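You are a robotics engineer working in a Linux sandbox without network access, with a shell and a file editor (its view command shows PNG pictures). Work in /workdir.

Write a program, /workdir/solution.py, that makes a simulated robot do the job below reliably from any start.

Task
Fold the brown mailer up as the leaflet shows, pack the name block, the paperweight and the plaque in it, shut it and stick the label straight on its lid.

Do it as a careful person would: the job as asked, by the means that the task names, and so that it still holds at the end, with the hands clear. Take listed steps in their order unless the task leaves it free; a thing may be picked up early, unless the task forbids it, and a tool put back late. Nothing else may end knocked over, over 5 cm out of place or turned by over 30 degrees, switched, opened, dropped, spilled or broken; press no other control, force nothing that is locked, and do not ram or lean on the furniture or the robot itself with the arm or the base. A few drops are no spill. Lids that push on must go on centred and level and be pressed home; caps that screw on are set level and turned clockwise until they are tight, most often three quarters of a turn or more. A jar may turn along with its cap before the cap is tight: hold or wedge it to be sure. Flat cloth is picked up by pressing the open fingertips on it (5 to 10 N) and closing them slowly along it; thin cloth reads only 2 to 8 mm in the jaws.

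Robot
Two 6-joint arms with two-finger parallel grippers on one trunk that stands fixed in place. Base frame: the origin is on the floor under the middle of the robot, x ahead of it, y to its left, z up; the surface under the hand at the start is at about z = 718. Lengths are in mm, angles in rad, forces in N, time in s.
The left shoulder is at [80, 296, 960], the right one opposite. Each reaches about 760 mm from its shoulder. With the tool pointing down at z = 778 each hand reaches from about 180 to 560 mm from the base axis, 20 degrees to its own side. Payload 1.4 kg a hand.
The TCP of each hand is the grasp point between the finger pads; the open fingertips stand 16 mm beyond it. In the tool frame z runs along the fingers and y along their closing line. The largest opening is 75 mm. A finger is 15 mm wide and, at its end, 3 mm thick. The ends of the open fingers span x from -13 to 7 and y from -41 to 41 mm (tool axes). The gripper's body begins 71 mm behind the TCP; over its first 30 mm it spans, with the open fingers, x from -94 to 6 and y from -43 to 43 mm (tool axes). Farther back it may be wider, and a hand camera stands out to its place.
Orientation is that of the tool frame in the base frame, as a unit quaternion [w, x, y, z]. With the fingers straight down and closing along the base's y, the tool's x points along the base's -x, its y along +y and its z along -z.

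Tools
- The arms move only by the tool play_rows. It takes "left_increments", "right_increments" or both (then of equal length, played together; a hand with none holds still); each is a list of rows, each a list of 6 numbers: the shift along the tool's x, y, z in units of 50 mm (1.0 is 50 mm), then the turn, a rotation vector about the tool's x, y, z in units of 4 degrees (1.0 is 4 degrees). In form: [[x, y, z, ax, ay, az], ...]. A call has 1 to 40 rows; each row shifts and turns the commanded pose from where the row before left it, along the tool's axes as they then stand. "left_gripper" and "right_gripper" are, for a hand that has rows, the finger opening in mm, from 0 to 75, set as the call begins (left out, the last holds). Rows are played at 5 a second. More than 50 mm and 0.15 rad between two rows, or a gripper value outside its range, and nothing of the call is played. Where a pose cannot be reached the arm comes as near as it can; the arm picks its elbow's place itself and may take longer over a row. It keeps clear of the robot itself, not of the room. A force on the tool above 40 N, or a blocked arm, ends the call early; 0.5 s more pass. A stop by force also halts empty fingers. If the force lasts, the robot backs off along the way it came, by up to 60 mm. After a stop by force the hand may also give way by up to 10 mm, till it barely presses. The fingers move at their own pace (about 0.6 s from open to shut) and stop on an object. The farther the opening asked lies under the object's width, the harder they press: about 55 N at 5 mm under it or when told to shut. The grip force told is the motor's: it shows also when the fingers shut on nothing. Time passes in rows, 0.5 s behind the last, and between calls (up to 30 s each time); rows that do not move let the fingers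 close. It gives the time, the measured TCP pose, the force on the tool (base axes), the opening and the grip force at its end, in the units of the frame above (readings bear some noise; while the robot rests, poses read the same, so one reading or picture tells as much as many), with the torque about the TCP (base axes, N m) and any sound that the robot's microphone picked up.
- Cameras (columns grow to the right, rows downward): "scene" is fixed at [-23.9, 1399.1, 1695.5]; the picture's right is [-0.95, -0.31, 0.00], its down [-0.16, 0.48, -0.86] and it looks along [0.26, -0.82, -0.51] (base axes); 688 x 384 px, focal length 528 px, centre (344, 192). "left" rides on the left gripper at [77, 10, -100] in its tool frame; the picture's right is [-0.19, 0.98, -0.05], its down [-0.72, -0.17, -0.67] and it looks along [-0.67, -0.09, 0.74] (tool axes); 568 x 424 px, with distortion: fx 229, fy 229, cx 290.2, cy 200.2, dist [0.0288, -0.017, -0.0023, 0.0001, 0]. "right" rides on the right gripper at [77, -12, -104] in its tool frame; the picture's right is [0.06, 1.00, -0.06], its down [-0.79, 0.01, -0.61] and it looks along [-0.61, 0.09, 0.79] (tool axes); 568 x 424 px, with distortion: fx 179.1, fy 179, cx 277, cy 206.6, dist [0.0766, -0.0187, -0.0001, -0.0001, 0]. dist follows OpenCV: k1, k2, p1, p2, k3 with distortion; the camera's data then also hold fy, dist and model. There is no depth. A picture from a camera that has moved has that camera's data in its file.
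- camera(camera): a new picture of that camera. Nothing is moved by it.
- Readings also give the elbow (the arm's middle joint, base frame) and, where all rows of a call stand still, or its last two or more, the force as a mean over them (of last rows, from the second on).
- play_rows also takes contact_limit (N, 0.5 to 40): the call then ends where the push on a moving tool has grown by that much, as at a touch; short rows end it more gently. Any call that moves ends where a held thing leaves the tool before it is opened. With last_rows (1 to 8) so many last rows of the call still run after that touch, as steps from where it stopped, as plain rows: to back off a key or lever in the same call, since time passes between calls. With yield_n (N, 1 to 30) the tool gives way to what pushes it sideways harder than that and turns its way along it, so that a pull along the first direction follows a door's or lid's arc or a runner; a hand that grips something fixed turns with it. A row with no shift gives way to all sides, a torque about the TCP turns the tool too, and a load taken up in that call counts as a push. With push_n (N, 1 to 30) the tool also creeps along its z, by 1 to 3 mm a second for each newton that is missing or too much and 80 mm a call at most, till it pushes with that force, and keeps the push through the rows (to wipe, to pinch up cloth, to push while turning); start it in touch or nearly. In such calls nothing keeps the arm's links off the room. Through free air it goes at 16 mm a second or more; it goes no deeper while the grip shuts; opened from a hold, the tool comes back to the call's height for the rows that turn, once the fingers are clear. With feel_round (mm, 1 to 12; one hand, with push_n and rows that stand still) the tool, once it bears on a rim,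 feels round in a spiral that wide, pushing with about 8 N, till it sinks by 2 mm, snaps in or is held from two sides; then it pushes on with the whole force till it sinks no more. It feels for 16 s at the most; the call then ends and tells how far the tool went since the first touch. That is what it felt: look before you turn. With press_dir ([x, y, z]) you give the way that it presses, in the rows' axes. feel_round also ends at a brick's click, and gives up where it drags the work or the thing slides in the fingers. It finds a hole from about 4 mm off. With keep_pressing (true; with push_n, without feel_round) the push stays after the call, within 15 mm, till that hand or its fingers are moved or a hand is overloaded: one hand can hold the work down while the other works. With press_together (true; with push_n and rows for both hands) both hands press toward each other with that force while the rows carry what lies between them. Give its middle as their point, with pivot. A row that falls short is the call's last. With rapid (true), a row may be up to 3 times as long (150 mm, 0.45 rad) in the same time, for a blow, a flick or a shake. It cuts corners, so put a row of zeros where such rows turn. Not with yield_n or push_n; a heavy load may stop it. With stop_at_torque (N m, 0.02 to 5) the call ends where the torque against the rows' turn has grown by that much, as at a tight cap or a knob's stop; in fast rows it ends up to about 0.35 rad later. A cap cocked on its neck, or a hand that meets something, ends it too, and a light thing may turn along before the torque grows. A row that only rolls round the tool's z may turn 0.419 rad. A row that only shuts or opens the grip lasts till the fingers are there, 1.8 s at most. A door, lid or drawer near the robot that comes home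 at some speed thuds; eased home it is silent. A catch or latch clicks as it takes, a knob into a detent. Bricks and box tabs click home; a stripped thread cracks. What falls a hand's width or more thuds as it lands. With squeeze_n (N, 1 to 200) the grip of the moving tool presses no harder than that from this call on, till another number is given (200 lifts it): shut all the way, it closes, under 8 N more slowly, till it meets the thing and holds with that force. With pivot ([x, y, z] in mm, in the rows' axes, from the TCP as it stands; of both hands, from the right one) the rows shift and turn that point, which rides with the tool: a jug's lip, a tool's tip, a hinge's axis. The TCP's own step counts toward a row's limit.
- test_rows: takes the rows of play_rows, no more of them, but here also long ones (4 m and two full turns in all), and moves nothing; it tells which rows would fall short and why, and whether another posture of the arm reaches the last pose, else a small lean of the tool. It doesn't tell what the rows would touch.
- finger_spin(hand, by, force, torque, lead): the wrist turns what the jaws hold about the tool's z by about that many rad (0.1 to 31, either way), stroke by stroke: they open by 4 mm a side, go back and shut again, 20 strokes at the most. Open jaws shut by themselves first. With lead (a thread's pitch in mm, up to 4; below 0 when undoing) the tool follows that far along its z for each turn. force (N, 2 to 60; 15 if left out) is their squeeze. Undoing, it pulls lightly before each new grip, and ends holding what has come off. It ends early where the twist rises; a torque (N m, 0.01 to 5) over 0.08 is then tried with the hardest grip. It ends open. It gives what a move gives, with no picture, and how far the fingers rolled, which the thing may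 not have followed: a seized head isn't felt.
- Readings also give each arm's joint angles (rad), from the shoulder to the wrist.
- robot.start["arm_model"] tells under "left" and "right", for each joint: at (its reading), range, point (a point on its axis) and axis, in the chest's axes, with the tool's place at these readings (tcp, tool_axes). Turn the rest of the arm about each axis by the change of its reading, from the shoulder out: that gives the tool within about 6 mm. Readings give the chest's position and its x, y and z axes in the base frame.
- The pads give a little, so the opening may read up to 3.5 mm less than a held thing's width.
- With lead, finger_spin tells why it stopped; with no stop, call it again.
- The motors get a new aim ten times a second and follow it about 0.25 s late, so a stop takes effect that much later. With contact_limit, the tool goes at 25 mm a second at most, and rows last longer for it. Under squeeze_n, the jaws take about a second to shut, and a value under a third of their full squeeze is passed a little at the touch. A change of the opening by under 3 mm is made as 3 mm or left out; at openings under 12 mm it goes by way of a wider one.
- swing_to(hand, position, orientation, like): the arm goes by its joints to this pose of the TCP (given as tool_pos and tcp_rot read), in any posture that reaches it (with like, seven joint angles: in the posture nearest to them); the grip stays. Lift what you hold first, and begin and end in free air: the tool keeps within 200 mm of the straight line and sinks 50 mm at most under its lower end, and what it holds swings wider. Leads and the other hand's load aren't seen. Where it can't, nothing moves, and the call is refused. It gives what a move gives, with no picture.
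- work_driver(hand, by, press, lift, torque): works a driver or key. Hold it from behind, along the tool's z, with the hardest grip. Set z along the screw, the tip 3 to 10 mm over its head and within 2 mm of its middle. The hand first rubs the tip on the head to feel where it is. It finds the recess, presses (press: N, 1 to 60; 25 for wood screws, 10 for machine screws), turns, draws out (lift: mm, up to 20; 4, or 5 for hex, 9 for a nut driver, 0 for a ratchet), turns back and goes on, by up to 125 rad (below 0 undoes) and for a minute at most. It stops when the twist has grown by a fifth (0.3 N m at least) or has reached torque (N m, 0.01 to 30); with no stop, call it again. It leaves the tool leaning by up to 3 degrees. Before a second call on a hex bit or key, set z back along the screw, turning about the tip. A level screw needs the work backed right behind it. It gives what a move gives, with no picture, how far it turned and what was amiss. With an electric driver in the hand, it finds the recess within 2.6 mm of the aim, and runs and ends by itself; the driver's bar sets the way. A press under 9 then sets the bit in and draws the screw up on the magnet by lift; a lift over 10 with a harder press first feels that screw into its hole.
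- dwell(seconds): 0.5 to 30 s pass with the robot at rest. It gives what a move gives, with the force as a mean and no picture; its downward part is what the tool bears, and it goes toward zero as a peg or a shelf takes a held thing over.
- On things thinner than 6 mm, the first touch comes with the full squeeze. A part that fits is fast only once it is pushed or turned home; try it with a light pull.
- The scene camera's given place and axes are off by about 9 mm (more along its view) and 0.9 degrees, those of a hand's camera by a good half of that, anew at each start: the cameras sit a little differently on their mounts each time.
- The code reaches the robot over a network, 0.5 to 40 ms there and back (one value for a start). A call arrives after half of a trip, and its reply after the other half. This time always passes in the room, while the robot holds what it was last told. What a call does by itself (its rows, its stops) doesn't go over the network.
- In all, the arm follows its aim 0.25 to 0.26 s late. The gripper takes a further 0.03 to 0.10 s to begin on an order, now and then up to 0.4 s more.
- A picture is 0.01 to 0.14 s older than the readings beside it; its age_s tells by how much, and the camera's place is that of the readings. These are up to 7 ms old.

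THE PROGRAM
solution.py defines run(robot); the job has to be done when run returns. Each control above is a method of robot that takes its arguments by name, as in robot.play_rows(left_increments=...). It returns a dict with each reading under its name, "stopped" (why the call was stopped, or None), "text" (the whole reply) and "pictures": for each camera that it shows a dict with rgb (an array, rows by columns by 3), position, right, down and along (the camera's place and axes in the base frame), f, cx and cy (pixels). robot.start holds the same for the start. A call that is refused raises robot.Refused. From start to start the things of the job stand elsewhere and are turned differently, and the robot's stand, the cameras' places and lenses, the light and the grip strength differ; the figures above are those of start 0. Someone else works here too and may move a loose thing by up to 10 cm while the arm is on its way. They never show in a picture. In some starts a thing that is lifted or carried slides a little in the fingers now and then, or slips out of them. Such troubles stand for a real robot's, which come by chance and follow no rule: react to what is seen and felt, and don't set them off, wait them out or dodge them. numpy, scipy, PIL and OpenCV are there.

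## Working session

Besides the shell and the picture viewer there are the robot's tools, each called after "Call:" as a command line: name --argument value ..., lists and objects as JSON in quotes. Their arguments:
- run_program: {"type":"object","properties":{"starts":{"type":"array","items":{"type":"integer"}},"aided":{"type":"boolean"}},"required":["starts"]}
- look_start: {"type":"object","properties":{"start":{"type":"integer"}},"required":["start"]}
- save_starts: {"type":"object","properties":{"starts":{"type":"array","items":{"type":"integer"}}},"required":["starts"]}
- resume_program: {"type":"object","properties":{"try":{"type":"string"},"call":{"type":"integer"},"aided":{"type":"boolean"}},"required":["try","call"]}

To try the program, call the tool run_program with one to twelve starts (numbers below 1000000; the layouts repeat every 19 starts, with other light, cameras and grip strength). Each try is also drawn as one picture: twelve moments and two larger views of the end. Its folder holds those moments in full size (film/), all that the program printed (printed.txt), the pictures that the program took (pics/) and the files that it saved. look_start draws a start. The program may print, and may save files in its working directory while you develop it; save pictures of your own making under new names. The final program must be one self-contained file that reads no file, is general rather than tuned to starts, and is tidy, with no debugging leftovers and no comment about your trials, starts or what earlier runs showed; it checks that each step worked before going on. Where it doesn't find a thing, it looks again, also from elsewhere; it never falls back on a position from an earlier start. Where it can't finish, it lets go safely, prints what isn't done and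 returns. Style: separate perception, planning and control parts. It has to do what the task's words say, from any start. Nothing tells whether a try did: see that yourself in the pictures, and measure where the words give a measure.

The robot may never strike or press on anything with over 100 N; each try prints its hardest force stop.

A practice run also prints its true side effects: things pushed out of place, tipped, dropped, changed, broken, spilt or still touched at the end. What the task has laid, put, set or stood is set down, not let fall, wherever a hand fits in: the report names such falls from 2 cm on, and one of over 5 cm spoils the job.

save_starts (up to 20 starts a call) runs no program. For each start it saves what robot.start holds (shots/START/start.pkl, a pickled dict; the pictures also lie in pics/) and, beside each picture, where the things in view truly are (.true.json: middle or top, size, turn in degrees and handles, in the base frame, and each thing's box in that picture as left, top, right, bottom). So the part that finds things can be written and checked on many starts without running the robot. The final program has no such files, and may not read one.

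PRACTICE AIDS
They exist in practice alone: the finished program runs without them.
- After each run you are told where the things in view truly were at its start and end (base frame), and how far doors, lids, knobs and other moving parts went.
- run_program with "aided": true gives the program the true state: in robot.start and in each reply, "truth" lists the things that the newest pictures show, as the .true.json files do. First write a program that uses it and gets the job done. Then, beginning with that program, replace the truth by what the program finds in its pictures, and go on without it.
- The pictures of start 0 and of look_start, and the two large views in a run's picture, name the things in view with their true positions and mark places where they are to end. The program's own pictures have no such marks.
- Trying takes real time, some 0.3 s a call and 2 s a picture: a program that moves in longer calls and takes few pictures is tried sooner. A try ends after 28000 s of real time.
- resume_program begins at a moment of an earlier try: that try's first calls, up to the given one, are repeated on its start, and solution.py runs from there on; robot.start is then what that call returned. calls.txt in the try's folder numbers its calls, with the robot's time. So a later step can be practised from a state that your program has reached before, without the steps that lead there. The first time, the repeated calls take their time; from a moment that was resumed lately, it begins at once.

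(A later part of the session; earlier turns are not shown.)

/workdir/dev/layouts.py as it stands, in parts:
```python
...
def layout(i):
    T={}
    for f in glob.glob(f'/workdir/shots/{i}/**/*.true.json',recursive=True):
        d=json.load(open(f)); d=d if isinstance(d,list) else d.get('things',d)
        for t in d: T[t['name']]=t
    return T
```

```bash
cd /workdir && cat dev/acts.py
```

```text
from ctl import *
import io,contextlib
Z=np.array([0,0,1.])
def quiet(f,*a):
    with contextlib.redirect_stdout(io.StringIO()): return f(*a)
def other(h): return 'left' if h=='right' else 'right'
def G(h,g): return {h[0]+'g':g}
class Crease:
    """frame at a crease: u outward, z up"""
    def __init__(s,M,name,shift,roll,gap=28):
        _,c,d,_=PAN[name]; u=np.r_[d,0.]; t=np.cross(Z,u); o=np.r_[c,0.]; o=o+abs(t)*(shift-abs(t)@o)
        s.H=M@frame(np.column_stack([u,t,Z]),o); s.roll=roll; s.gap=gap
    def key(s,f,r,a,push=0,lift=0,dz=0,du=0,down=0):
        e=np.array([np.cos(f*DEG),0,np.sin(f*DEG)]); n=np.array([-e[2],0,e[0]])
        T=hand(r*e-1.5*n+[du,0,dz],lean(0,a),[0,s.roll,0],s.at())
        return s.H@T,s.H[:3,:3]@(lift*n-push*e-down*Z)
    def at(s): return [1,s.roll*(s.gap/2 if s.gap else -2.5),16]
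    def where(s,c,h):
        p=apply(inv(s.H)@c.pose(h),s.at()); return 'f%.0f r%.1f z%.1f'%(np.degrees(np.arctan2(p[2]+1.5,p[0])),np.hypot(p[0],p[2]),p[2])
def pin_keys(M,p,z,x,f=22):
    K=lambda h:M@hand([p[0],p[1],h],z,x)
    return [K(40),K(6),K(1.3),(K(1.3),-f*Z)]
def now(c,n): return c.truth[n]['now'] if n in c.truth else np.nan
def duo(c,h,keys,pin,share=.5,**kw):
    """the pinning hand takes up a share of the sideways force"""
    return c.go(**{h:keys,other(h):[(pin[0],pin[1]-share*k[1]*[1,1,0]) for k in keys]},**kw)
def flick(c,h,C,name,R,f1,pre,load,pin,a=7,late=None):
    """friction lift of a flat edge"""
    down=2+pre*.35
    duo(c,h,[C.key(0,R,a,dz=20,du=10),C.key(0,R,a,dz=7,du=9),C.key(0,R,a,dz=1.5,du=8),C.key(0,R,a,du=7,down=2.5),C.key(0,R,a,pre*.5,down=4),C.key(0,R,a,pre,down=down)],pin,**G(h,C.gap),hold=1); w0=C.where(c,h)
    F0=C.H[:3,:3].T@c.r[h+'_ft_force']
    duo(c,h,[C.key(f,R,a,np.interp(f,[3,12],[pre,late or pre]),load*min(1,f/15)) for f in np.r_[0,1,2.5,np.linspace(0,f1,9)[1:]]],pin); w1=C.where(c,h); f=now(c,name)
    F1=C.H[:3,:3].T@c.r[h+'_ft_force']
    duo(c,h,[C.key(f1,R+4,a),C.key(0,R+8,a,dz=R*np.sin(f1*DEG))],pin)
    print(name,w0,F0.round(0),'|',w1,F1.round(0),'lift',f,'rest',now(c,name)); return now(c,name)
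def world(c,skip=()):
    M=c.e.box(); B=BODY+[block(M,[-900,-900,-100],[900,900,-1.5])]+panel_blocks(M,c.e.angles(),skip)
    for t in c.__dict__.setdefault('things',{}).values(): B.append(t)
    return B
def transit(c,h,key,gap=None):
    T=key[0] if isinstance(key,tuple) else key; o=other(h); B=world(c); g0=c.r[h+'_finger_gap']; g=g0 if gap is None else gap
    ob=balls(o,inverse(o,c.pose(o))[0],c.r[o+'_finger_gap'])
    def room(Q):
        b=balls(h,Q,g); return np.minimum(clearance(*b,B),apart(b,ob)-10)
    q1,m=inverse(h,T)
    if m<0: print('   transit: out of reach',h,m,q1.round(2).tolist())
    path=route(h,inverse(h,c.goal[h][0])[0],q1,room)
    if path is None: raise RuntimeError('no route')
    s=np.r_[0,np.cumsum(np.linalg.norm(np.diff(path,axis=0)*SPAN,axis=1))]; u=np.linspace(0,s[-1],int(s[-1]/20)+2)[1:]
    Q=np.stack([np.interp(u,s,np.array(path)[:,i]) for i in range(6)],1)
    c.go(**{h:list(forward(h,Q)[0])},**G(h,g),step=45,turn=.11)
def boxpose(M,x,y,yaw): return frame(rot([0,0,yaw*DEG]),[x,y,M[2,3]])
def carry(c,h,N,x=30,roll=1,lift=12):
    M=sync(c); f=now(c,'front'); F=panel_frames(np.eye(4),{'front':f})['front']
    K=lambda r:F@hand([x,-53.5-r,0],[0,1,0],[roll,0,0])
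    transit(c,h,M@K(70),30); c.go(**{h:M@K(28)}); c.go(**G(h,0),hold=4); c.say('grip',h)
    c.go(**{h:[up(M,lift)@K(28)]+[up(blend(M,N,s),lift)@K(28) for s in np.linspace(0,1,12)]+[N@K(28)]}); c.say('set',h)
    c.go(**G(h,30),hold=3); c.go(**{h:N@K(80)}); sync(c); c.say('off',h)
def park(c,h): transit(c,h,frame(DOWN,[300,300*SIDE[h],900]))
def ori(az,le,ro,k=1):
    if k<0: az,ro=180-az,180-ro
    return rot(le*DEG*dirn(az+90))@axes_zx([0,0,-1],dirn(ro))
def at(p,R,e=END): return frame(R,np.asarray(p,float)-R@np.asarray(e,float))
def pin2(c,h,M,x=25,y=0,f=10,gap=50,le=35):
    k=-SIDE[h]; K=lambda z:M@at([k*x,y,z],ori(0,le,0,k))
    transit(c,h,K(25),gap); c.go(**{h:[K(6),K(1.3),(K(1.3),-f*Z)]}); return [K(1.3),K(25)]
def ear(c,h,name,f1=143,hold=8):
    M=sync(c); ang=c.e.angles(); k=-SIDE[h]; s=-1 if name[0]=='f' else 1
    R=ori(-10,48,-125,k) if s<0 else ori(-30,50,-133,k)
    def K(f,r=36,off=5,load=0):
        F=panel_frames(np.eye(4),{**ang,name:f})[name]; y=s*np.interp(f,[45,90,140],[80,69,62])
        return M@at(apply(F,[k*(85+r),y,-off]),R),load*(M@F)[:3,2]
    transit(c,h,K(0,40,16),0)
    for fs in ([0,15,30,45,60,75,90],[105,120,130,f1]):
        c.go(**{h:[K(f,load=min(2.5,f/15)) for f in fs]}); c.say('f%d'%fs[-1],h)
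    c.call('dwell',seconds=hold)
    c.go(**{h:[K(f) for f in range(130,50,-15)]}); c.say('off',h)
def unpin(c,h):
    T=c.goal[h][0]; c.go(**{h:[T,up(T,5),up(T,70)]})
def hold_ears(c,h,M):
    k=-SIDE[h]; L=lambda z,y=-1,le=28:M@at([85*k,y,z],ori(-90,le,-90))
    f0=c.e.angles()['back']
    if f0<79:
        A=lambda f:M@about([0,53.5,0],[1,0,0],f-90)@inv(M)@L(12,17,40)
        transit(c,h,A(f0)@frame(p=[0,0,-50]),20); c.go(**{h:A(f0)}); c.go(**G(h,0),hold=4,squeeze_n=20)
        c.go(**{h:[(A(f),-4*Z) for f in np.linspace(f0,93,6)]+[(A(95),-8*Z)]},hold=1); c.say('back',h)
        c.go(**{h:A(93)}); c.go(**G(h,20),hold=2)
    else: transit(c,h,L(62),30)
def both_ears(c,h,M):
    k=-SIDE[h]; L=lambda z:M@at([85*k,5,z],ori(-90,35,-90)); F=-13*Z
    c.go(**{h:L(17)}); c.go(**G(h,0),hold=6,squeeze_n=22)
    c.go(**{h:[(L(16),F*.4),(L(14),F*.7),(L(12),F),(L(10),F),(L(8),F),(L(8),F),(L(8),F*.5)]},hold=1); c.say('held',h)
    c.go(**G(h,0),hold=1,squeeze_n=200)
    return c.goal[h]
def hold_wall(c,h,M):
    k=-SIDE[h]; L=lambda z:M@at([84.5*k,0,z],ori(-90,30,-90))
    transit(c,h,L(68),36); c.go(**{h:L(25)}); c.go(**G(h,0),hold=4,squeeze_n=25); c.go(**{h:(L(25),-7*Z)}); return c.goal[h]
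def let_go(c,h,gap=30):
    T=c.goal[h][0]; c.go(**{h:T}); c.go(**G(h,gap),hold=3); c.go(**{h:up(T,65)})
def raise_side(c,h,M,pin):
    k=-SIDE[h]; S='R' if k>0 else 'L'
    C=Crease(M,'outer'+S,-27,-k,40); transit(c,h,C.key(0,116.5,12,dz=25,du=7),40)
    flick(c,h,C,'outer'+S,116.5,45,10,1.5,pin,12,5)
    assert now(c,'outer'+S)>4
    C=Crease(M,'outer'+S,-27,-k,0)
    c.go(**{h:[C.key(0,132,40,dz=60),C.key(0,132,50,dz=15),C.key(0,127,50,dz=6),C.key(0,110,50,1,dz=6),C.key(10,100,50,1)]},**G(h,0)); c.say('under',h)
    c.go(**{h:[C.key(f,100,np.interp(f,[40,80],[50,30]),lift=1.5) for f in (20,35,50,65)]}); c.say('up',h)
def roll_side(c,h,M):
    k=-SIDE[h]
    K=lambda x,z,g,F,az=-90,le=28:(M@at([k*x,-3,z],ori(az,le,-90,k),[1,k*(g/2+1.5),16]),M[:3,:3]@[k*F[0],0,F[1]])
    c.go(**{h:K(100,98,0,(-1.5,0),-55,32)},squeeze_n=200)
    c.go(**{h:[K(76,98,50,(-2,0),-70,30),K(58,88,50,(-2,-2)),K(50,72,50,(-2,-3)),K(48,59,50,(0,-4)),K(50,42,50,(0,-4))]},**G(h,50)); c.say('c',h)
    for x,z,g,F in [(55.5,33,38,(0,-4)),(64,22,27,(0,-4)),(74,15,16,(0,-3)),(80,13,6,(0,-3))]:
        c.go(**{h:K(x,z,g,F)},**G(h,g),hold=1); c.say('r%d'%x,h)
    c.go(**{h:K(69,15,30,(0,0))},**G(h,30),hold=3); c.say('open',h)
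    c.go(**{h:K(69,70,30,(0,0))}); c.go(**{h:K(79,66,0,(0,0))},**G(h,0),hold=2)
    c.go(**{h:[K(79,57,0,(0,-f)) for f in (0,8,16)]},hold=2); c.say('home',h)
    c.go(**{h:[K(79,57,0,(0,0)),K(79,75,0,(0,0))]}); c.say('off',h)
def flick(c,h,C,name,R,f1,pre,load,pin,a=7,late=None,share=.7):
    """friction lift of a flat edge"""
    c.go(**{h:[C.key(0,R,a,dz=20,du=9),C.key(0,R,a,dz=7,du=8),C.key(0,R,a,dz=1.5,du=7),C.key(0,R,a,du=7,down=7)]},**G(h,C.gap),hold=1); w=C.where(c,h)
    dz=apply(inv(C.H)@c.pose(h),C.at())[2]+2; C.H=up(C.H,dz)
    duo(c,h,[C.key(0,R,a,du=7,down=2),C.key(0,R,a,down=2),C.key(0,R,a,pre*.5,down=2+pre*.15),C.key(0,R,a,pre,down=2+pre*.3)],pin,share,hold=1); w0=C.where(c,h)
    F0=C.H[:3,:3].T@c.r[h+'_ft_force']
    duo(c,h,[C.key(0,R,a,pre,down=2)]+[C.key(f,R,a,np.interp(f,[3,12],[pre,late or pre]),load*min(1,f/15)) for f in np.r_[np.array([0,1,2,3.5])/R/DEG,np.linspace(0,f1,9)[1:]]],pin,share); w1=C.where(c,h); f=now(c,name)
    F1=C.H[:3,:3].T@c.r[h+'_ft_force']
    duo(c,h,[C.key(f1,R+4,a),C.key(0,R+8,a,dz=R*np.sin(f1*DEG))],pin)
    print(name,w,'|',w0,F0.round(0),'|',w1,F1.round(0),'lift',f,'rest',now(c,name)); return dz
def raise_side(c,h,M,pin):
    k=-SIDE[h]; S='R' if k>0 else 'L'
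    C=Crease(M,'outer'+S,-27,-k,40); transit(c,h,C.key(0,116.5,12,dz=25,du=7),40)
    dz=flick(c,h,C,'outer'+S,116.5,45,7,1.5,pin,12,5)
    assert now(c,'outer'+S)>4
    C=Crease(up(M,dz),'outer'+S,-27,-k,0)
    c.go(**{h:[C.key(0,132,40,dz=60),C.key(0,132,50,dz=15),C.key(0,127,50,dz=6),C.key(0,110,50,1,dz=6),C.key(10,100,50,1)]},**G(h,0)); c.say('under',h)
    c.go(**{h:[C.key(f,100,np.interp(f,[40,80],[50,30]),lift=1.5) for f in (20,35,50,65)]}); c.say('up',h)
def tuck_key(M,k,lid,t,pitch=None,beta=45,r=26,x=45,gap=0):
    """gap>0: the upper finger's tip lies on the tuck's outer face"""
    fr=lambda t:panel_frames(np.eye(4),{'back':89,'lid':lid,'tuck':t})['tuck']
    z=np.array([-k*np.cos(beta*DEG),-np.sin(beta*DEG),0]); xx=np.array([k*np.sin(beta*DEG),-np.cos(beta*DEG),0])
    R=fr(t if pitch is None else pitch-lid)[:3,:3]@axes_zx(z,xx); s=-np.sign(axes_zx(z,xx)[2,1])
    return M@at(apply(fr(t),[k*x,212+r,-2.5*(gap>0)]),R,[1,s*gap/2,16])
def wing(c,h,f1=155,hold=8):
    M=sync(c); ang=c.e.angles(); k=-SIDE[h]; name='wing'+'RL'[k<0]
    R=ori(-20,55,-125,k)
    def K(f,r=34,off=5,load=0):
        F=panel_frames(np.eye(4),{**ang,name:f})[name]
        return M@at(apply(F,[k*(77+r),108.5+45,-off]),R),load*(M@F)[:3,2]
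    transit(c,h,K(0,38,16),0)
    for fs in ([0,15,30,45],[60,75,90],[105,120,130],[142,f1]):
        c.go(**{h:[K(f,load=min(3.5,f/12)) for f in fs]}); c.say('f%d'%fs[-1],h)
    c.call('dwell',seconds=hold)
    c.go(**{h:[K(f) for f in range(140,45,-15)]}); c.say('off',h)
def hold_front(c,h,x=45,le=35,F=9):
    M=sync(c); k=-SIDE[h]; L=lambda z:M@at([x*k,-53.5,z],ori(0,le,0,k))
    transit(c,h,L(68),30); c.go(**{h:L(27)}); c.go(**G(h,0),hold=4,squeeze_n=40); c.go(**{h:(L(27),-F*Z)}); return c.goal[h]
def wing(c,h,f1=158,hold=8):
    M=sync(c); ang=c.e.angles(); k=-SIDE[h]; name='wing'+'RL'[k<0]
    R=ori(-20,55,-125,k)
    def K(f,r=30,off=5,load=0,lid=None):
        if lid is None: lid=np.interp(f,[0,15,75,135],[ang['lid'],9,9,-8])
        F=panel_frames(np.eye(4),{'back':90,'lid':lid,name:f})[name]
        return M@at(apply(F,[k*(77+r),108.5+32,-off]),R),load*(M@F)[:3,2]
    transit(c,h,K(0,32,16),0)
    for fs in ([0,15,30,45],[60,75,90],[105,120,130],[142,f1]):
        c.go(**{h:[K(f,load=min(4.5,f/6)) for f in fs]}); c.say('f%d'%fs[-1],h)
    c.call('dwell',seconds=hold)
    c.go(**{h:[K(f,lid=0) for f in range(140,45,-15)]}); c.say('off',h)
def shut(c,h):
    M=sync(c); k=-SIDE[h]; R=ori(0,40,0,k); o=other(h)
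    def K(f,off=4,load=0,s=82):
        F=panel_frames(np.eye(4),{'back':90,'lid':f})['lid']
        return M@at(apply(F,[k*30,108.5+s,-off]),R),load*(M@F)[:3,2]
    transit(c,h,K(-12,12),0)
    c.go(**{h:[K(f,load=2.5) for f in range(-10,31,10)]}); c.say('l30',h)
    c.go(**{h:K(45,load=2.5)}); c.say('l45',h)
    T=c.goal[o][0]; c.go(**{o:T}); c.go(**G(o,20),hold=3); c.go(**{o:T@frame(p=[0,0,-110])}); M=sync(c); c.say('free',h); c.mark('half')
    for f in (55,65,75,85,90): c.go(**{h:K(f,2,3)},hold=1); c.say('l%d'%f,h)
    c.go(**{h:K(90,2,8)},hold=1); c.say('press',h); c.shot(o); c.mark('down'); c.call('dwell',seconds=8)
    for f in (90,80,60,30): c.go(**{h:K(f,4)},hold=1); c.say('up%d'%f,h)
    c.shot(o)
def wing(c,h,hold=8):
    M=sync(c); ang=c.e.angles(); k=-SIDE[h]; name='wing'+'RL'[k<0]
    R=ori(0,50,0,k); s=-np.sign(R[1,1])
    def K(f,r=30,off=3,load=0,lid=None):
        if lid is None: lid=np.interp(f,[0,15,75,125],[ang['lid'],ang['lid']+10,ang['lid']+10,ang['lid']])
        F=panel_frames(np.eye(4),{'back':90,'lid':lid,name:f})[name]
        return M@at(apply(F,[k*(77+r),108.5+32,-off]),R,[1,s*19,16]),load*(M@F)[:3,2]
    transit(c,h,K(0,30,16),36)
    for fs in ([0,15,30,45],[60,75,90],[105,120,130]):
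        c.go(**{h:[K(f,r=np.interp(f,[45,110],[30,34]),load=min(4.5,f/6)) for f in fs]}); c.say('f%d'%fs[-1],h)
    F=M@panel_frames(np.eye(4),{'back':90,'lid':ang['lid']})['lid']
    P=lambda g,r=34:at(apply(F,[k*(77-r),108.5+38,-2]),M[:3,:3]@R,[1,-s*g/2,16])
    for g in (24,13): c.go(**{h:P(g)},**G(h,g),hold=3,squeeze_n=20); c.say('g%d'%g,h)
    c.call('dwell',seconds=hold)
    c.go(**{h:P(45)},**G(h,45)); c.go(**{h:P(45,-25)},step=12); c.say('off',h)
def tuck(c,h):
    M=sync(c); k=-SIDE[h]; l0=c.e.angles()['lid']
    def K(l,t,F=0,r=30):
        return tuck_key(M,k,l,t,r=r),-F*Z
    transit(c,h,K(l0,0)[0]@frame(p=[0,0,-45]),30); c.go(**{h:K(l0,0)}); c.go(**G(h,0),hold=4,squeeze_n=35); c.say('grip',h)
    c.go(**{h:[K(-5,30),K(-10,60,1),K(-15,85,2),K(-28,104,3)]},hold=1); c.say('t100',h); c.call('dwell',seconds=8)
    c.go(**{h:[K(-22,80),K(-16,62)]}); c.go(**G(h,30),hold=2); c.go(**{h:K(-16,62)[0]@frame(p=[0,0,-45])}); c.say('off',h)
def pinch(c,h):
    M=sync(c); k=-SIDE[h]; l0=c.e.angles()['lid']
    F=M@panel_frames(np.eye(4),{'back':89,'lid':l0+3})['lid']
    R=rot([-l0*DEG,0,0])@axes_zx([-k*.3,-1,0],[k,0,0]); s=-np.sign(R[2,1])
    K=lambda d,g,b=3:F@at([k*30,212-d,-b],R,[1,s*g/2,16])
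    transit(c,h,K(-42,36,8),36)
    for d in (-10,0,15,30): c.go(**{h:K(d,36,8)},hold=1); c.say('d%d'%d,h)
    for g in (22,5): c.go(**{h:K(34,g)},**G(h,g),hold=3,squeeze_n=25); c.say('g%d'%g,h)
    c.call('dwell',seconds=8); c.say('held',h)
    c.go(**{h:K(32,66,7)},**G(h,66),hold=2); c.go(**{h:K(-25,66,7)},step=15); c.say('off',h)
def shut(c,h):
    M=sync(c); k=-SIDE[h]; o=other(h); l0=c.e.angles()['lid']; g=36
    def K(f,off=0,load=0,g=g):
        F=panel_frames(np.eye(4),{'back':90,'lid':f})['lid']; R=rot([np.interp(f,[0,60],[0,15])*DEG,0,0])@ori(0,20,0,k); s=np.sign(R[1,1])
        return M@up(at(apply(F,[k*8,212-20,-2]),R,[1,s*g/2,16]),off),M[:3,:3]@[0,-.35*load*(f<80),-load]
    transit(c,h,K(l0-3,40),g)
    for fs in ([l0,10],[20,30],[40,50],[60],[70]): c.go(**{h:[K(f,load=3) for f in fs]},step=12); c.say('l%d'%fs[-1],h)
    c.go(**{h:K(70,load=3,g=55)},**G(h,55),hold=1); c.say('open',h)
    for f in (80,90): c.go(**{h:K(f,0,3,55)},hold=1); c.say('l%d'%f,h)
    c.go(**{h:K(90,0,8,55)},hold=1); c.say('press',h); c.shot(h); c.mark('down'); c.call('dwell',seconds=8)
    for z in (3,15,50): c.go(**{h:K(90,z,0,55)},hold=1); c.say('up%d'%z,h)
    c.shot(h)
def wing1(c,h):
    M=sync(c); ang=c.e.angles(); k=-SIDE[h]; name='wing'+'RL'[k<0]; b=50*DEG
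    def K(f):
        F=panel_frames(M,{'back':90,'lid':ang['lid'],name:f})[name]
        return F@hand([k*(77+24),108.5+52,0],[-k*np.sin(b),-np.cos(b),0],[k,0,0])
    B=frame(p=[0,0,-55])
    transit(c,h,K(0)@B,30); c.go(**{h:K(0)}); c.go(**G(h,0),hold=4,squeeze_n=35)
    c.go(**{h:[K(f) for f in range(0,101,10)]},hold=1); c.say('w100',h); c.call('dwell',seconds=5)
    c.go(**{h:[K(f) for f in range(90,54,-7)]}); c.go(**G(h,30),hold=2); c.go(**{h:K(55)@B}); c.say('off',h)
def wing2(c,h,hold=8):
    M=sync(c); ang=c.e.angles(); k=-SIDE[h]; name='wing'+'RL'[k<0]
    R=ori(0,55,0,k); s=-np.sign(R[1,1])
    F=M@panel_frames(np.eye(4),{'back':90,'lid':ang['lid']})['lid']
    P=lambda g,r=34,b=2:at(apply(F,[k*(77-r),108.5+45,-b]),M[:3,:3]@R,[1,-s*g/2,16])
    transit(c,h,P(38,-48,8),38)
    for r in (-10,10,34): c.go(**{h:(P(38,r,7),-4*k*M[:3,0])}); c.say('r%d'%r,h)
    for g in (24,14): c.go(**{h:P(g)},**G(h,g),hold=3,squeeze_n=20)
    c.call('dwell',seconds=hold); c.say('g%d'%g,h)
    c.go(**{h:P(66,34,7)},**G(h,66),hold=2); c.go(**{h:P(66,-25,7)},step=15); c.say('off',h)
def let_go(c,h,gap=30):
    T=c.goal[h][0]; c.go(**{h:T}); c.go(**G(h,gap),hold=3); c.go(**{h:T@frame(p=[0,0,-70])})
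def let_go(c,h,gap=30):
    T=c.goal[h][0]; c.go(**{h:T}); c.go(**G(h,gap),hold=3); c.go(**{h:[up(T,30)@frame(p=[0,0,-10]),up(T,30)@frame(p=[0,0,-50])]})
def shut(c,h):
    M=sync(c); k=-SIDE[h]; o=other(h); l0=c.e.angles()['lid']; g=33; t=113
    def K(f,off=0,load=0,g=g,pitch=None,a=None):
        F=panel_frames(np.eye(4),{'back':90,'lid':f})['lid']
        if pitch is None: pitch=max(0,f-33)
        if a is None: a=g*np.sin((t-(90-f+pitch))*DEG)/np.sin(t*DEG)-2.3
        R=rot([pitch*DEG,0,0])@ori(0,15,0,k); s=np.sign(R[1,1])
        return M@up(at(apply(F,[k*5,212-a,-1.5]),R,[1,s*g/2,16]),off),M[:3,:3]@[0,-.2*load*(f<80),-load]
    transit(c,h,K(l0-3,45),g)
    for fs in ([l0,10],[20,30],[40,50],[60],[66],[72]): c.go(**{h:[K(f,load=4) for f in fs]},step=12); c.say('l%d'%fs[-1],h)
    c.mark('in')
    L=lambda f,z=0,F=3:K(f,z,F,42,0,26)
    c.go(**{h:L(74)},**G(h,42),hold=1); c.say('open',h)
    for f in (82,90): c.go(**{h:L(f)},hold=1); c.say('l%d'%f,h)
    c.go(**{h:L(90,0,8)},hold=1); c.say('press',h); c.shot(h); c.mark('down'); c.call('dwell',seconds=8)
    for z in (3,15,50): c.go(**{h:L(90,z,0)},hold=1); c.say('up%d'%z,h)
    c.shot(h)
```

```bash
cd /workdir && cat dev/kin.py dev/shape.py dev/search.py dev/layouts.py; for r in 042 046 060 063 071 072 073; do echo "=== $r"; cat runs/${r}_start8/solution.py; done
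```

```text
from shape import *
SIDE={'left':1,'right':-1}
LIMITS=np.array([[-2.5,2.5],[-1.535,2.059],[.28,3.05],[-1.535,1.535],[-1.535,1.535],[-2.059,2.059]])
UPPER,FORE,CRANK,WRIST=264.,np.hypot(60,245),np.arctan2(60,245),74.
TCP=np.array([44,0,166.3])
def turn(axis,a):
    a=np.asarray(a,float); R=np.zeros(a.shape+(3,3)); i,j=(axis+1)%3,(axis+2)%3
    R[...,axis,axis]=1; R[...,i,i]=R[...,j,j]=np.cos(a); R[...,j,i]=np.sin(a); R[...,i,j]=-R[...,j,i]
    return R
def frames(R,p):
    T=np.zeros(np.shape(p)[:-1]+(4,4)); T[...,:3,:3]=R; T[...,:3,3]=p; T[...,3,3]=1; return T
def shoulder(h): return np.array([60,300*SIDE[h],960.])
def joints(r,h):
    q=np.array(r[h+'_joint angles'])[J]; q[4]-=np.pi/2; q[[0,4,5]]*=-SIDE[h]; return q
def forward(h,q):
    Rz=turn(2,q[...,0]); P=[shoulder(h)+0*Rz[...,0]]; P.append(P[0]+20*Rz[...,0])
    for L,a in ((UPPER,q[...,1]),(FORE,q[...,1]+q[...,2]-CRANK),(WRIST,q[...,1:4].sum(-1))):
        R4=Rz@turn(1,a); P.append(P[-1]+L*R4[...,2])
    R=R4@turn(0,q[...,4])@turn(2,q[...,5]); P.append(P[-1])
    return frames(R,P[-1]+R@TCP),np.stack(P,-2),np.stack([Rz[...,2]]+[Rz[...,1]]*3+[R4[...,0],R[...,2]],-2)
def inverse(h,T):
    R=T[...,:3,:3]; w=T[...,:3,3]-R@TCP-shoulder(h); az=np.arctan2(w[...,1],w[...,0]); L=turn(2,-az)@R
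    th=np.arctan2(L[...,0,2],L[...,2,2])%(2*np.pi)
    r=np.hypot(w[...,0],w[...,1])-20-WRIST*np.sin(th); z=w[...,2]-WRIST*np.cos(th)
    c=(r*r+z*z-UPPER**2-FORE**2)/(2*UPPER*FORE); b=np.arccos(np.clip(c,-1,1))
    q2=np.arctan2(r,z)-np.arctan2(FORE*np.sin(b),UPPER+FORE*np.cos(b))
    q=np.stack([az,q2,b+CRANK,th-q2-b-CRANK,-np.arcsin(np.clip(L[...,1,2],-1,1)),np.arctan2(L[...,1,0],L[...,1,1])],-1)
    return q,np.minimum(np.minimum(q-LIMITS[:,0],LIMITS[:,1]-q).min(-1),2*(.97-c))
FB=np.array([(1,1.5,10,6),(-6,2,-4,11),(-4,5,-24,11),(-26,5,-26,12),(-8,10,-50,15),(-40,10,-52,17),(-74,10,-58,18)])
HB=np.array([(x,y,-88,31) for x in (-21,-67) for y in (-20,20)]+[(-44,0,-125,36),(-44,0,-166,36),(35,0,-111,16),(82,0,-110,24)],float)
def balls(h,q,gap):
    T,P,A=forward(h,q); f=FB+[0,gap/2,0,0]; b=np.vstack([f,f*[1,-1,1,1],HB])
    c=b[:,:3]@np.swapaxes(T[...,:3,:3],-1,-2)+T[...,None,:3,3]
    arm=[P[...,4,:]-66*A[...,4,:],(P[...,4,:]+P[...,3,:])/2-34*A[...,4,:]]+[P[...,3,:]+s*(P[...,2,:]-P[...,3,:]) for s in (0,.25,.5,.75,1)]
    return np.concatenate([c,np.stack(arm,-2)],-2),np.r_[b[:,3],37,28,48,36,36,45,55]
def block(T,lo,hi):
    lo,hi=np.array(lo,float),np.array(hi,float); return T@frame(p=(lo+hi)/2),(hi-lo)/2
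BODY=[block(np.eye(4),[-200,-432,790],[160,432,862]),block(np.eye(4),[0,-360,860],[120,-240,1000]),block(np.eye(4),[0,240,860],[120,360,1000])]
def panel_blocks(M,ang,skip=()):
    F=panel_frames(M,ang); return [block(F[n],np.r_[np.min(PAN[n][3],0),-1.5],np.r_[np.max(PAN[n][3],0),1.5]) for n in NAMES if n not in skip]
def clearance(c,r,blocks):
    out=np.full(c.shape[:-2],1e3)
    for T,half in blocks:
        d=abs((c-T[:3,3])@T[:3,:3])-half
        out=np.minimum(out,(np.linalg.norm(np.maximum(d,0),axis=-1)+np.minimum(d.max(-1),0)-r).min(-1))
    return out
def apart(a,b):
    (c,r),(d,s)=a,b
    D=(c*c).sum(-1)[...,:,None]+(d*d).sum(-1)[...,None,:]-2*c@np.swapaxes(d,-1,-2)
    return (np.sqrt(np.maximum(D,0))-r[:,None]-s).min((-1,-2))
SPAN=np.array([450,450,350,250,200,130.])
def route(h,q0,q1,room,want=22):
    """room(q) -> clearance; returns joint waypoints"""
    rng=np.random.default_rng(0); dist=lambda a,b:np.linalg.norm((a-b)*SPAN,axis=-1); c0,c1=room(np.array([q0,q1]))
    def ok(Q): return room(Q)>=np.minimum(want,np.minimum(c0-2+.1*dist(Q,q0),c1-2+.1*dist(Q,q1)))
    def free(a,b):
        Q=np.linspace(a,b,int(dist(a,b)/10)+2); return ok(Q[::5]).all() and ok(Q).all()
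    if free(q0,q1): return [q0,q1]
    trees=[([q0],[0]),([q1],[0])]
    for i in range(1500):
        (N,up_),(O,oup)=trees[i%2],trees[1-i%2]
        q=np.clip(q0+rng.random()*(q1-q0)+rng.normal(size=6)*(60+i/2)/SPAN,LIMITS[:,0]+.08,LIMITS[:,1]-.08)
        k=dist(np.array(N),q).argmin(); q=N[k]+(q-N[k])*min(1,100/dist(q,N[k]))
        if not free(N[k],q): continue
        N.append(q); up_.append(k); m=dist(np.array(O),q).argmin()
        if not free(q,O[m]): continue
        def back(N,U,k): return [N[k]]+(back(N,U,U[k]) if k else [])
        path=(back(N,up_,len(N)-1)[::-1]+back(O,oup,m))[::1-2*(i%2)]
        for _ in range(40):
            if len(path)<3: break
            a,b=np.sort(rng.choice(len(path)-1,2,replace=False)); p,s=(path[j]+rng.random()*(path[j+1]-path[j]) for j in (a,b))
            if free(p,s): path=path[:a+1]+[p,s]+path[b+1:]
        return path
from est import *
# finger sections: z, least x, thickness
FINGER=np.array([(-71,-94,23),(-50,-92,21),(-40,-62,17),(-25,-40,11),(-10,-25,6),(5,-13,3.5),(16,-4,2.5)])
BLOCKS=np.array([[(-94,-45,-101),(6,45,-71)],[(-74,-30,-185),(-14,30,-101)],[(-94,-22,-130),(-70,22,-101)],[(70,-22,-120),(98,22,-92)],[(-14,-12,-122),(70,12,-100)]],float)
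def box_dist(p,lo,hi):
    d=np.maximum(lo-p,p-hi); return np.linalg.norm(np.maximum(d,0),axis=-1)+np.minimum(d.max(-1),0)
def hand_dist(p,gap):
    z=p[...,2]; x0=np.interp(z,FINGER[:,0],FINGER[:,1]); t=np.interp(z,FINGER[:,0],FINGER[:,2]); y=abs(p[...,1])-gap/2
    d=np.stack([np.maximum(.7*(x0-p[...,0]),p[...,0]-6),np.maximum(-y,y-t),np.maximum(z-16,-71-z)],-1)
    out=np.linalg.norm(np.maximum(d,0),axis=-1)+np.minimum(d.max(-1),0)
    for lo,hi in BLOCKS: out=np.minimum(out,box_dist(p,lo,hi))
    return out
def hand_points(gap):
    P=[(x,k*(gap/2+t),z) for z,x0,t in FINGER for x in np.linspace(x0,6,2+int(-x0/30)) for k in (-1,1)]
    for lo,hi in BLOCKS:
        g=[np.linspace(a,b,2+int((b-a)/35)) for a,b in zip(lo,hi)]
        P+=[p for p in np.stack(np.meshgrid(*g),-1).reshape(-1,3) if ((p==lo)|(p==hi)).sum()>=2]
    return np.array(P,float)
def panel_points(step=4):
    out={}
    for n in NAMES:
        o=np.array(PAN[n][3],float); g=np.stack(np.meshgrid(*[np.arange(a+step/2,b,step) for a,b in zip(o.min(0),o.max(0))]),-1).reshape(-1,2)
        e=np.concatenate([np.linspace(a,b,2+int(np.linalg.norm(b-a)/3)) for a,b in zip(o,np.roll(o,-1,0))]); g=np.vstack([g[inside(n,g)],e]); out[n]=np.c_[g,0*g[:,0]]
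    return out
PPTS=panel_points()
def panel_gaps(T,gap,ang,M=np.eye(4),under=8):
    F=panel_frames(M,ang); d={n:hand_dist(apply(inv(T)@F[n],PPTS[n]),gap).min()-1.5 for n in NAMES}
    d['table']=apply(inv(M)@T,hand_points(gap)[hand_points(gap)[:,2]<0])[:,2].min()+1.5
    return {n:int(round(v)) for n,v in d.items() if v<under}
def hands_gap(A,ga,B,gb):
    return min(hand_dist(apply(inv(A)@B,hand_points(gb)),ga).min(),hand_dist(apply(inv(B)@A,hand_points(ga)),gb).min())
from acts import *
def ori(az,le,ro):
    """wrist leans by le toward az; before leaning the camera side points to azimuth ro"""
    return rot(le*DEG*dirn(az+90))@axes_zx([0,0,-1],dirn(ro))
def at(p,R,e=END): return frame(R,np.asarray(p,float)-R@np.asarray(e,float))
CAND=[(az,le,ro) for le in range(0,71,10) for az in (range(-180,180,15) if le else [0]) for ro in range(-180,180,15)]
RS=np.array([ori(*k) for k in CAND])
def BP(x,y,yaw,z=722): return frame(rot([0,0,yaw*DEG]),[x,y,z])
POSES=[BP(370,0,-90),BP(370,50,-75),BP(370,-50,-105),BP(400,0,-105),BP(400,0,-75)]
def scores(h,p,ang,skip=(),gap=0,e=END,poses=POSES,RS=RS):
    T=frames(RS,np.asarray(p)-RS@e); m=np.min([inverse(h,M@T)[1] for M in poses],0)
    F=panel_frames(np.eye(4),ang); P=np.vstack([apply(F[n],PPTS[n]) for n in NAMES if n not in skip]); P=P[(P[:,2]>2)&(np.linalg.norm(P-p,axis=1)>16)]
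    g=np.full(len(T),-99.); HP=hand_points(gap); HP=HP[HP[:,2]<-5]
    for i in np.where(m>0)[0]:
        g[i]=min(hand_dist(apply(inv(T[i]),P),gap).min()-1.5,apply(T[i],HP)[:,2].min()-5)
    q=inverse(h,poses[0]@T)[0]; b=clearance(*balls(h,q,gap),BODY)
    return m,g,b
import json,glob
def layout(i):
    T={}
    for f in glob.glob(f'/workdir/shots/{i}/**/*.true.json',recursive=True):
        d=json.load(open(f)); d=d if isinstance(d,list) else d.get('things',d)
        for t in d: T[t['name']]=t
    return T
=== 042
import sys,time; sys.path.insert(0,'/workdir/dev')
from acts import *
def run(robot):
    c=Ctl.load(robot,'022_start8/cal'); M=c.e.box(); X=[1,0,0]; c.goal={h:(c.pose(h),0*Z) for h in HANDS}
    C=Crease(M,'front',40,1,40); pin=pin_keys(M,[40,30],lean(90,20),X,22)
    transit(c,'right',pin[0],0); transit(c,'left',C.key(0,60,7,dz=30),40)
    c.go(right=pin)
    for i in range(3):
        if flick(c,'left',C,'front',54,30,14,4,pin[-1])>2.5: break
    R=54;a=18
    c.go(left=[C.key(0,R,a,dz=8,du=7),C.key(0,R,a,dz=1.5,du=5),C.key(0,R,a,du=4,down=2),C.key(0,R,a,9,down=3)]+[C.key(f,R,a+f/4,9-f/10,3.5) for f in range(5,61,5)]); c.say('f60','left')
    c.go(left=[C.key(f,R,33) for f in (50,40,30,20)]+[C.key(20,R+15,33)],right=pin[::-1]); c.say('off','left')
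    M=sync(c)
    C=Crease(M,'back',10,-1,40); pin=pin_keys(M,[10,-38],lean(-90,52),X,18)
    transit(c,'right',C.key(0,215,7,dz=30),40); transit(c,'left',pin[0],0)
    R=207;a=20
    c.go(left=pin,right=[C.key(0,R,a,dz=20,du=7),C.key(0,R,a,dz=7,du=6),C.key(0,R,a,dz=1.5,du=5),C.key(0,R,a,du=4,down=3),C.key(0,R,a,5,down=4),C.key(0,R,a,7,down=4)],hold=1)
    K=lambda f:C.key(f,R-5*(f/35)**2,a,7-f/30,min(1.2,f/15))
    c.mark('edge')
    for fs in [(1,2,4,8,12,16,20),(24,),(28,),(32,)]: duo(c,'right',[K(f) for f in fs],pin[-1]); c.say('lift','right')
    duo(c,'right',[K(36)],pin[-1]); c.say('lift','right')
    duo(c,'right',[K(f) for f in (35,30,25,20,15,12)]+[C.key(12,R+12,20)],pin[-1]); c.say('rest','right')
    if now(c,'lid')<1: return
    C=Crease(M,'back',10,-1,0)
    c.go(right=[C.key(0,222,50,dz=30),C.key(0,218,50,dz=12),C.key(0,213,50,dz=4),C.key(0,203,50,1,dz=4),C.key(2,195,50,3,dz=4),C.key(8,180,55,2)],rg=0); c.say('under','right')
    la=lambda f:np.interp(f,[70,140],[55,10])
    for fr in ([(20,180),(30,180)],[(40,180),(50,180),(60,175),(70,160)],[(80,120),(90,80),(100,62),(110,55)],[(120,52),(130,52),(140,52),(143,52)]):
        c.go(right=[C.key(f,r,la(f),lift=240/r) for f,r in fr],step=20); c.say('f%d'%fr[-1][0],'right')
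        if now(c,'back')<8: return
    c.call('dwell',seconds=10)
    c.go(right=[C.key(f,55,la(f)) for f in range(140,59,-20)]+[C.key(30,130,52)]); c.say('off','right')
    c.go(left=pin[::-1]); c.mark('back')
    M=sync(c); C=Crease(M,'front',40,1,0); pin=pin_keys(M,[40,12],lean(0,20),X,18); f0=now(c,'front')
    transit(c,'left',C.key(0,85,50,dz=25),0); transit(c,'right',pin[0],0)
    c.go(right=pin,left=C.key(f0-8,62,50)); c.say('pin')
    la=lambda f:np.interp(f,[70,140],[50,40])
    c.go(left=[C.key(f,45,la(f),lift=5) for f in np.linspace(f0,144,14)]); c.say('f140')
    c.call('dwell',seconds=10)
    c.go(left=[C.key(f,45,la(f)) for f in range(140,59,-20)]+[C.key(40,80,50)]); c.go(right=pin[::-1]); c.say('off'); c.mark('front')
=== 046
import sys,time; sys.path.insert(0,'/workdir/dev')
from acts import *
def run(robot):
    c=Ctl.load(robot,'042_start8/front'); M=sync(c)
    park(c,'right')
    quiet(carry,c,'left',boxpose(M,400,0,215)); park(c,'left')
    quiet(carry,c,'right',boxpose(M,370,0,270)); c.mark('B'); M=sync(c)
    off=pin2(c,'right',M); c.say('pin')
    ear(c,'left','fearL'); ear(c,'left','bearL'); c.go(right=off); park(c,'right')
    off=pin2(c,'left',M); c.say('pin')
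    ear(c,'right','fearR'); ear(c,'right','bearR')
    c.mark('ears')
=== 060
import sys,time; sys.path.insert(0,'/workdir/dev')
from acts import *
def run(robot):
    c=Ctl.load(robot,'046_start8/ears'); M=sync(c)
    unpin(c,'left'); park(c,'left'); pin2(c,'right',M,x=35,le=30); M=sync(c)
    quiet(hold_ears,c,'left',M); pin=both_ears(c,'left',M)
    unpin(c,'right'); M=sync(c)
    raise_side(c,'right',M,pin); roll_side(c,'right',sync(c)); pin=hold_wall(c,'right',sync(c)); let_go(c,'left'); c.say('one'); c.mark('one')
    raise_side(c,'left',sync(c),pin); roll_side(c,'left',sync(c)); c.shot('left'); c.mark('two')
=== 063
import sys,time; sys.path.insert(0,'/workdir/dev')
from acts import *
def run(robot):
    c=Ctl.load(robot,'060_start8/one'); pin=c.goal['right']
    raise_side(c,'left',sync(c),pin); roll_side(c,'left',sync(c)); c.shot('left'); c.mark('two')
    M=sync(c); transit(c,'left',M@at([-60,-30,110],ori(-120,30,-90)),40); c.shot('left'); c.shot('scene')
=== 071
import sys,time; sys.path.insert(0,'/workdir/dev')
from acts import *
def run(robot):
    c=Ctl.load(robot,'063_start8/two')
    park(c,'left'); let_go(c,'right'); park(c,'right'); hold_front(c,'left',50,45); wing1(c,'right'); wing2(c,'right'); park(c,'right')
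    let_go(c,'left'); park(c,'left'); hold_front(c,'right',50,45); wing1(c,'left'); wing2(c,'left'); c.mark('wings')
    tuck(c,'left'); c.mark('T1'); pinch(c,'left'); park(c,'left'); let_go(c,'right'); park(c,'right'); c.mark('T2')
=== 072
import sys,time; sys.path.insert(0,'/workdir/dev')
from acts import *
def run(robot):
    c=Ctl.load(robot,'071_start8/T1')
    pinch(c,'left'); park(c,'left'); let_go(c,'right'); park(c,'right'); c.mark('T2')
    shut(c,'right'); c.shot('scene')
=== 073
import sys,time; sys.path.insert(0,'/workdir/dev')
from acts import *
def run(robot):
    c=Ctl.load(robot,'072_start8/T2')
    shut(c,'right'); c.shot('scene')
```

```bash
cd /workdir && cat /tmp/s7.py; cd dev; python -c "
from layouts import *
import json
T=layout(8)
for k,v in T.items():
    if not k.startswith('brown mailer ') : print(json.dumps(v))
"; cat ../mont.py ../crop.py maps.py
```

```text
import sys; sys.path.insert(0,'/workdir/dev')
from search import *; from layouts import *
def grip(tau,beta,side):
    R=rot([-tau*DEG,0,0])@rot([0,0,beta*DEG])@axes_zx([0,1,0],[side,0,0]); return at([0,-29,0],R)
def ok(L,B,tau,beta,side,h='right'):
    T=L@grip(tau,beta,side); q,m=inverse(h,np.array([T,T@frame(p=[0,0,-25])])); c,r=balls(h,q,15)
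    return m.min()>.08 and clearance(c,r,BODY).min()>8 and clearance(c[:,14:],r[14:],B).min()>8
betas=(-60,-40,-20,0,20,40,60)
def line(L,z):
    B=[block(np.eye(4),[-900,-900,0],[900,900,z])]
    return ' | '.join(' '.join('%2s'%next((t for t in range(0,75,5) if ok(L,B,t,b,s)),'--') for b in betas) for s in (1,-1))
for i in range(19):
    t=layout(i)['label']; L=frame(rot([0,0,t['yaw']*DEG]),t['centre'])
    print('%2d'%i,line(L,t['centre'][2]-75),t['centre'],t['yaw'])
for p in [(370,0,-90),(400,0,-75),(420,-50,-90),(450,-50,-60),(370,50,-60),(370,-50,-105),(450,-150,-90)]: print('  ',line(BP(*p,z=778),720),p)
{"name": "brown mailer", "centre": [458.0, 58.0, 726.0], "size": [176.0, 107.0, 3.0], "yaw": 168.0, "tilt": 0, "foot_top_z": [724.0, 727.0], "box": [154, 190, 218, 247]}
{"name": "name block", "centre": [267.0, 302.0, 733.0], "size": [86.0, 34.0, 18.0], "yaw": 65.0, "tilt": 0, "foot_top_z": [724.0, 742.0], "box": [270, 81, 338, 129]}
{"name": "paperweight", "centre": [361.0, 422.0, 732.0], "size": [42.0, 42.0, 16.0], "yaw": -68.0, "tilt": 0, "foot_top_z": [724.0, 740.0], "box": [369, 143, 399, 171]}
{"name": "plaque", "centre": [478.0, 274.0, 732.0], "size": [50.0, 34.0, 16.0], "yaw": -171.0, "tilt": 0, "foot_top_z": [724.0, 740.0], "box": [290, 211, 313, 237]}
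{"name": "label", "centre": [549.0, -261.0, 800.0], "size": [60.0, 80.0, 0.0], "yaw": -78.0, "tilt": 0, "foot_top_z": [799.0, 800.0], "box": [21, 290, 83, 317]}
import sys,glob
from PIL import Image,ImageDraw
# mont.py cols scale rot180 files...
c=int(sys.argv[1]);sc=float(sys.argv[2]);ro=int(sys.argv[3]);fs=sys.argv[4:]
ims=[Image.open(f).convert('RGB') for f in fs]
w=int(max(i.width for i in ims)*sc);h=int(max(i.height for i in ims)*sc)
o=Image.new('RGB',(c*w,-(-len(ims)//c)*h))
for k,(i,f) in enumerate(zip(ims,fs)):
    if ro and 'scene' not in f: i=i.rotate(180)
    i=i.resize((int(i.width*sc),int(i.height*sc)),Image.LANCZOS)
    ImageDraw.Draw(i).text((2,2),f.split('/')[-1][:-4],fill=(255,0,0))
    o.paste(i,((k%c)*w,(k//c)*h))
o.save('/workdir/v/a.png')
import sys
from PIL import Image,ImageDraw
# crop.py cols scale x0,y0,x1,y1 files...
c=int(sys.argv[1]);sc=float(sys.argv[2]);b=tuple(map(int,sys.argv[3].split(',')));fs=sys.argv[4:]
w=int((b[2]-b[0])*sc);h=int((b[3]-b[1])*sc)
o=Image.new('RGB',(c*w,-(-len(fs)//c)*h))
for k,f in enumerate(fs):
    i=Image.open(f).convert('RGB').crop(b).resize((w,h),Image.BICUBIC)
    if 'left' in f or 'right' in f: i=i.rotate(180)
    ImageDraw.Draw(i).text((2,2),f.split('/')[-1][:-4],fill=(255,0,0))
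    o.paste(i,((k%c)*w,(k//c)*h))
o.save('/workdir/v/a.png')
import sys,pickle,json,glob; sys.path.insert(0,'/workdir/dev')
from model import *
def things(s):
    T={}
    for f in glob.glob(f'/workdir/shots/{s}/pics/*.true.json'):
        d=json.load(open(f)); d=d if isinstance(d,list) else d.get('things',d)
        for t in d: T[t['name']]=t
    return T
if __name__=='__main__':
    ims=[]
    for s in range(19):
        st=pickle.load(open(f'/workdir/shots/{s}/start.pkl','rb')); T=things(s); m=T['brown mailer']; z=m['centre'][2]
        X,Y=np.meshgrid(np.arange(800,50,-3.5),np.arange(600,-520,-3.5),indexing='ij'); P=np.dstack([X,Y,0*X+z])
        im=View(st['pictures']['scene']).sample(P)
        for h in HANDS:
            a=View(st['pictures'][h]).sample(P); k=(a.mean(-1)>70)&(np.linalg.norm(P-st['pictures'][h]['position'],axis=-1)<520); im[k]=a[k]
        px=lambda p:(int((600-p[1])/3.5),int((800-p[0])/3.5))
        M=frame(rot([0,0,-np.pi/2]),[350,0,0])
        for n in NAMES: cv2.polylines(im,[np.array([px(p) for p in apply(M,np.c_[PAN[n][3],np.zeros(len(PAN[n][3]))])])],True,(0,0,255),1)
        for n,t in T.items():
            if not n.startswith('brown') and 'centre' in t: cv2.circle(im,px(t['centre']),7,(255,0,0),1)
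        cv2.putText(im,str(s),(2,14),0,.5,(255,0,0),2); ims.append(im)
    ims.append(0*im)
    cv2.imwrite('/workdir/v/a.png',np.vstack([np.hstack(ims[i:i+4]) for i in range(0,20,4)])[...,::-1])
```

View /workdir/start0/pics/000_scene.png

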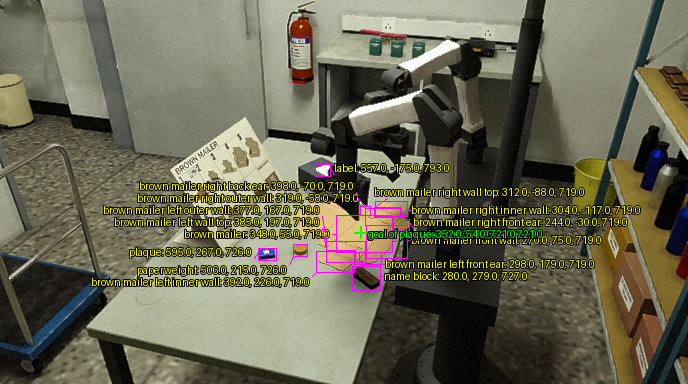

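```bash
cd /workdir && python /tmp/s7.py; ls runs/075_start8 runs/075_start8/film; cat runs/075_start8/solution.py | head -20
```

```text
 0 -- -- 10  5 15 25 35 | -- -- -- 10 20 30 30 [557.0, -175.0, 793.0] -118.0
 1 30 40 60 60 -- -- -- | 70 60 60 40 35 35 -- [353.0, -410.0, 788.0] -89.0
 2 -- 65 55 55 -- -- -- | -- 55 50 35 10 10 -- [355.0, -132.0, 797.0] -42.0
 3 30 35 30 -- -- -- -- | 40 35 25 15  5 20 -- [477.0, -305.0, 805.0] -62.0
 4 -- --  5 10 20 30 35 | -- --  5 15 25 30 25 [514.0, -128.0, 800.0] -102.0
 5 10 20 25 25 20 -- -- | 15 25 30 25 15  5 -- [504.0, -354.0, 801.0] -87.0
 6 -- -- -- -- -- -- -- | -- 70 45 45 15 45 -- [338.0, -445.0, 792.0] -71.0
 7 15 10 20 30 30 20 -- | -- 20 30 30 25 15 15 [491.0, -299.0, 795.0] -91.0
 8  5 15 20 25 20 10 -- | 10 20 25 20 15  5 20 [549.0, -261.0, 800.0] -78.0
 9 -- -- -- -- -- -- -- | -- -- -- 70 50 35 -- [108.0, -501.0, 789.0] -112.0
10 50 65 -- -- -- -- -- | -- -- -- 70 50 40 35 [234.0, -475.0, 801.0] -115.0
11 -- -- -- -- -- -- -- | -- -- 70 60 20 -- -- [280.0, -502.0, 787.0] -77.0
12 25 30 30 25 -- -- -- | 35 35 25 15  5 15 -- [506.0, -257.0, 796.0] -57.0
13 -- 10 30 35 50 50 -- | -- -- -- 50 50 30 15 [390.0, -197.0, 804.0] -90.0
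14 25 25 25 15 -- -- -- | 30 25 15  5  0 -- -- [569.0, -254.0, 797.0] -50.0
15 -- -- -- -- -- -- -- | 45 30 15  5 15 -- -- [497.0, -376.0, 803.0] -52.0
16 15 10 20 25 30 25 -- | -- 15 25 30 25 15 15 [480.0, -420.0, 788.0] -111.0
17  5 10 20 20 20 10 -- | 10 20 25 20 10  5 20 [560.0, -261.0, 803.0] -78.0
18 -- --  5 10 20 30 40 | -- -- -- 20 30 35 30 [526.0, -283.0, 786.0] -121.0
   -- -- 40 40 40 40 50 | -- -- -- -- -- -- -- (370, 0, -90)
   -- 15 35 35 35 35 35 | -- -- -- 30 30 30 50 (400, 0, -75)
   -- -- 15 30 30 35 45 | -- -- -- -- 35 40 50 (420, -50, -90)
   50 25 30 30 30 20 -- | -- 25 30 30 25 15 50 (450, -50, -60)
   -- 60 45 40 35 30 25 | -- -- -- 35 30 25 50 (370, 50, -60)
   -- -- 30 35 40 45 60 | -- -- -- -- -- -- -- (370, -50, -105)
   -- 10 15 25 30 35 35 | -- -- -- 30 35 30 50 (450, -150, -90)
runs/075_start8:
calls.txt
film
film.png
obs
pics
printed.txt
shut.pkl
solution.py

runs/075_start8/film:
00_570s.png
01_570s.png
02_570s.png
03_570s.png
04_570s.png
05_570s.png
06_583s.png
07_583s.png
08_583s.png
09_583s.png
10_583s.png
11_583s.png
import sys,time; sys.path.insert(0,'/workdir/dev')
from acts import *
def run(robot):
    c=Ctl.load(robot,'073_start8/down'); h='right'
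    c.go(right=up(c.goal[h][0],120)); sync(c); c.mark('shut')
    print(c.truth['label'])
    for p,R in (([560,-255,840],ori(190,10,190)),([500,-262,815],ori(190,70,270)),([535,-215,815],ori(110,55,190))):
        c.go(right=at(p,R),hold=1); c.shot(h)
```

```bash
cd /workdir && python mont.py 2 1.2 1 runs/075_start8/pics/*.png; ls runs/075_start8/pics
```

```text
290_right.json
290_right.png
293_right.json
293_right.png
295_right.json
295_right.png
297_right.json
297_right.png
```

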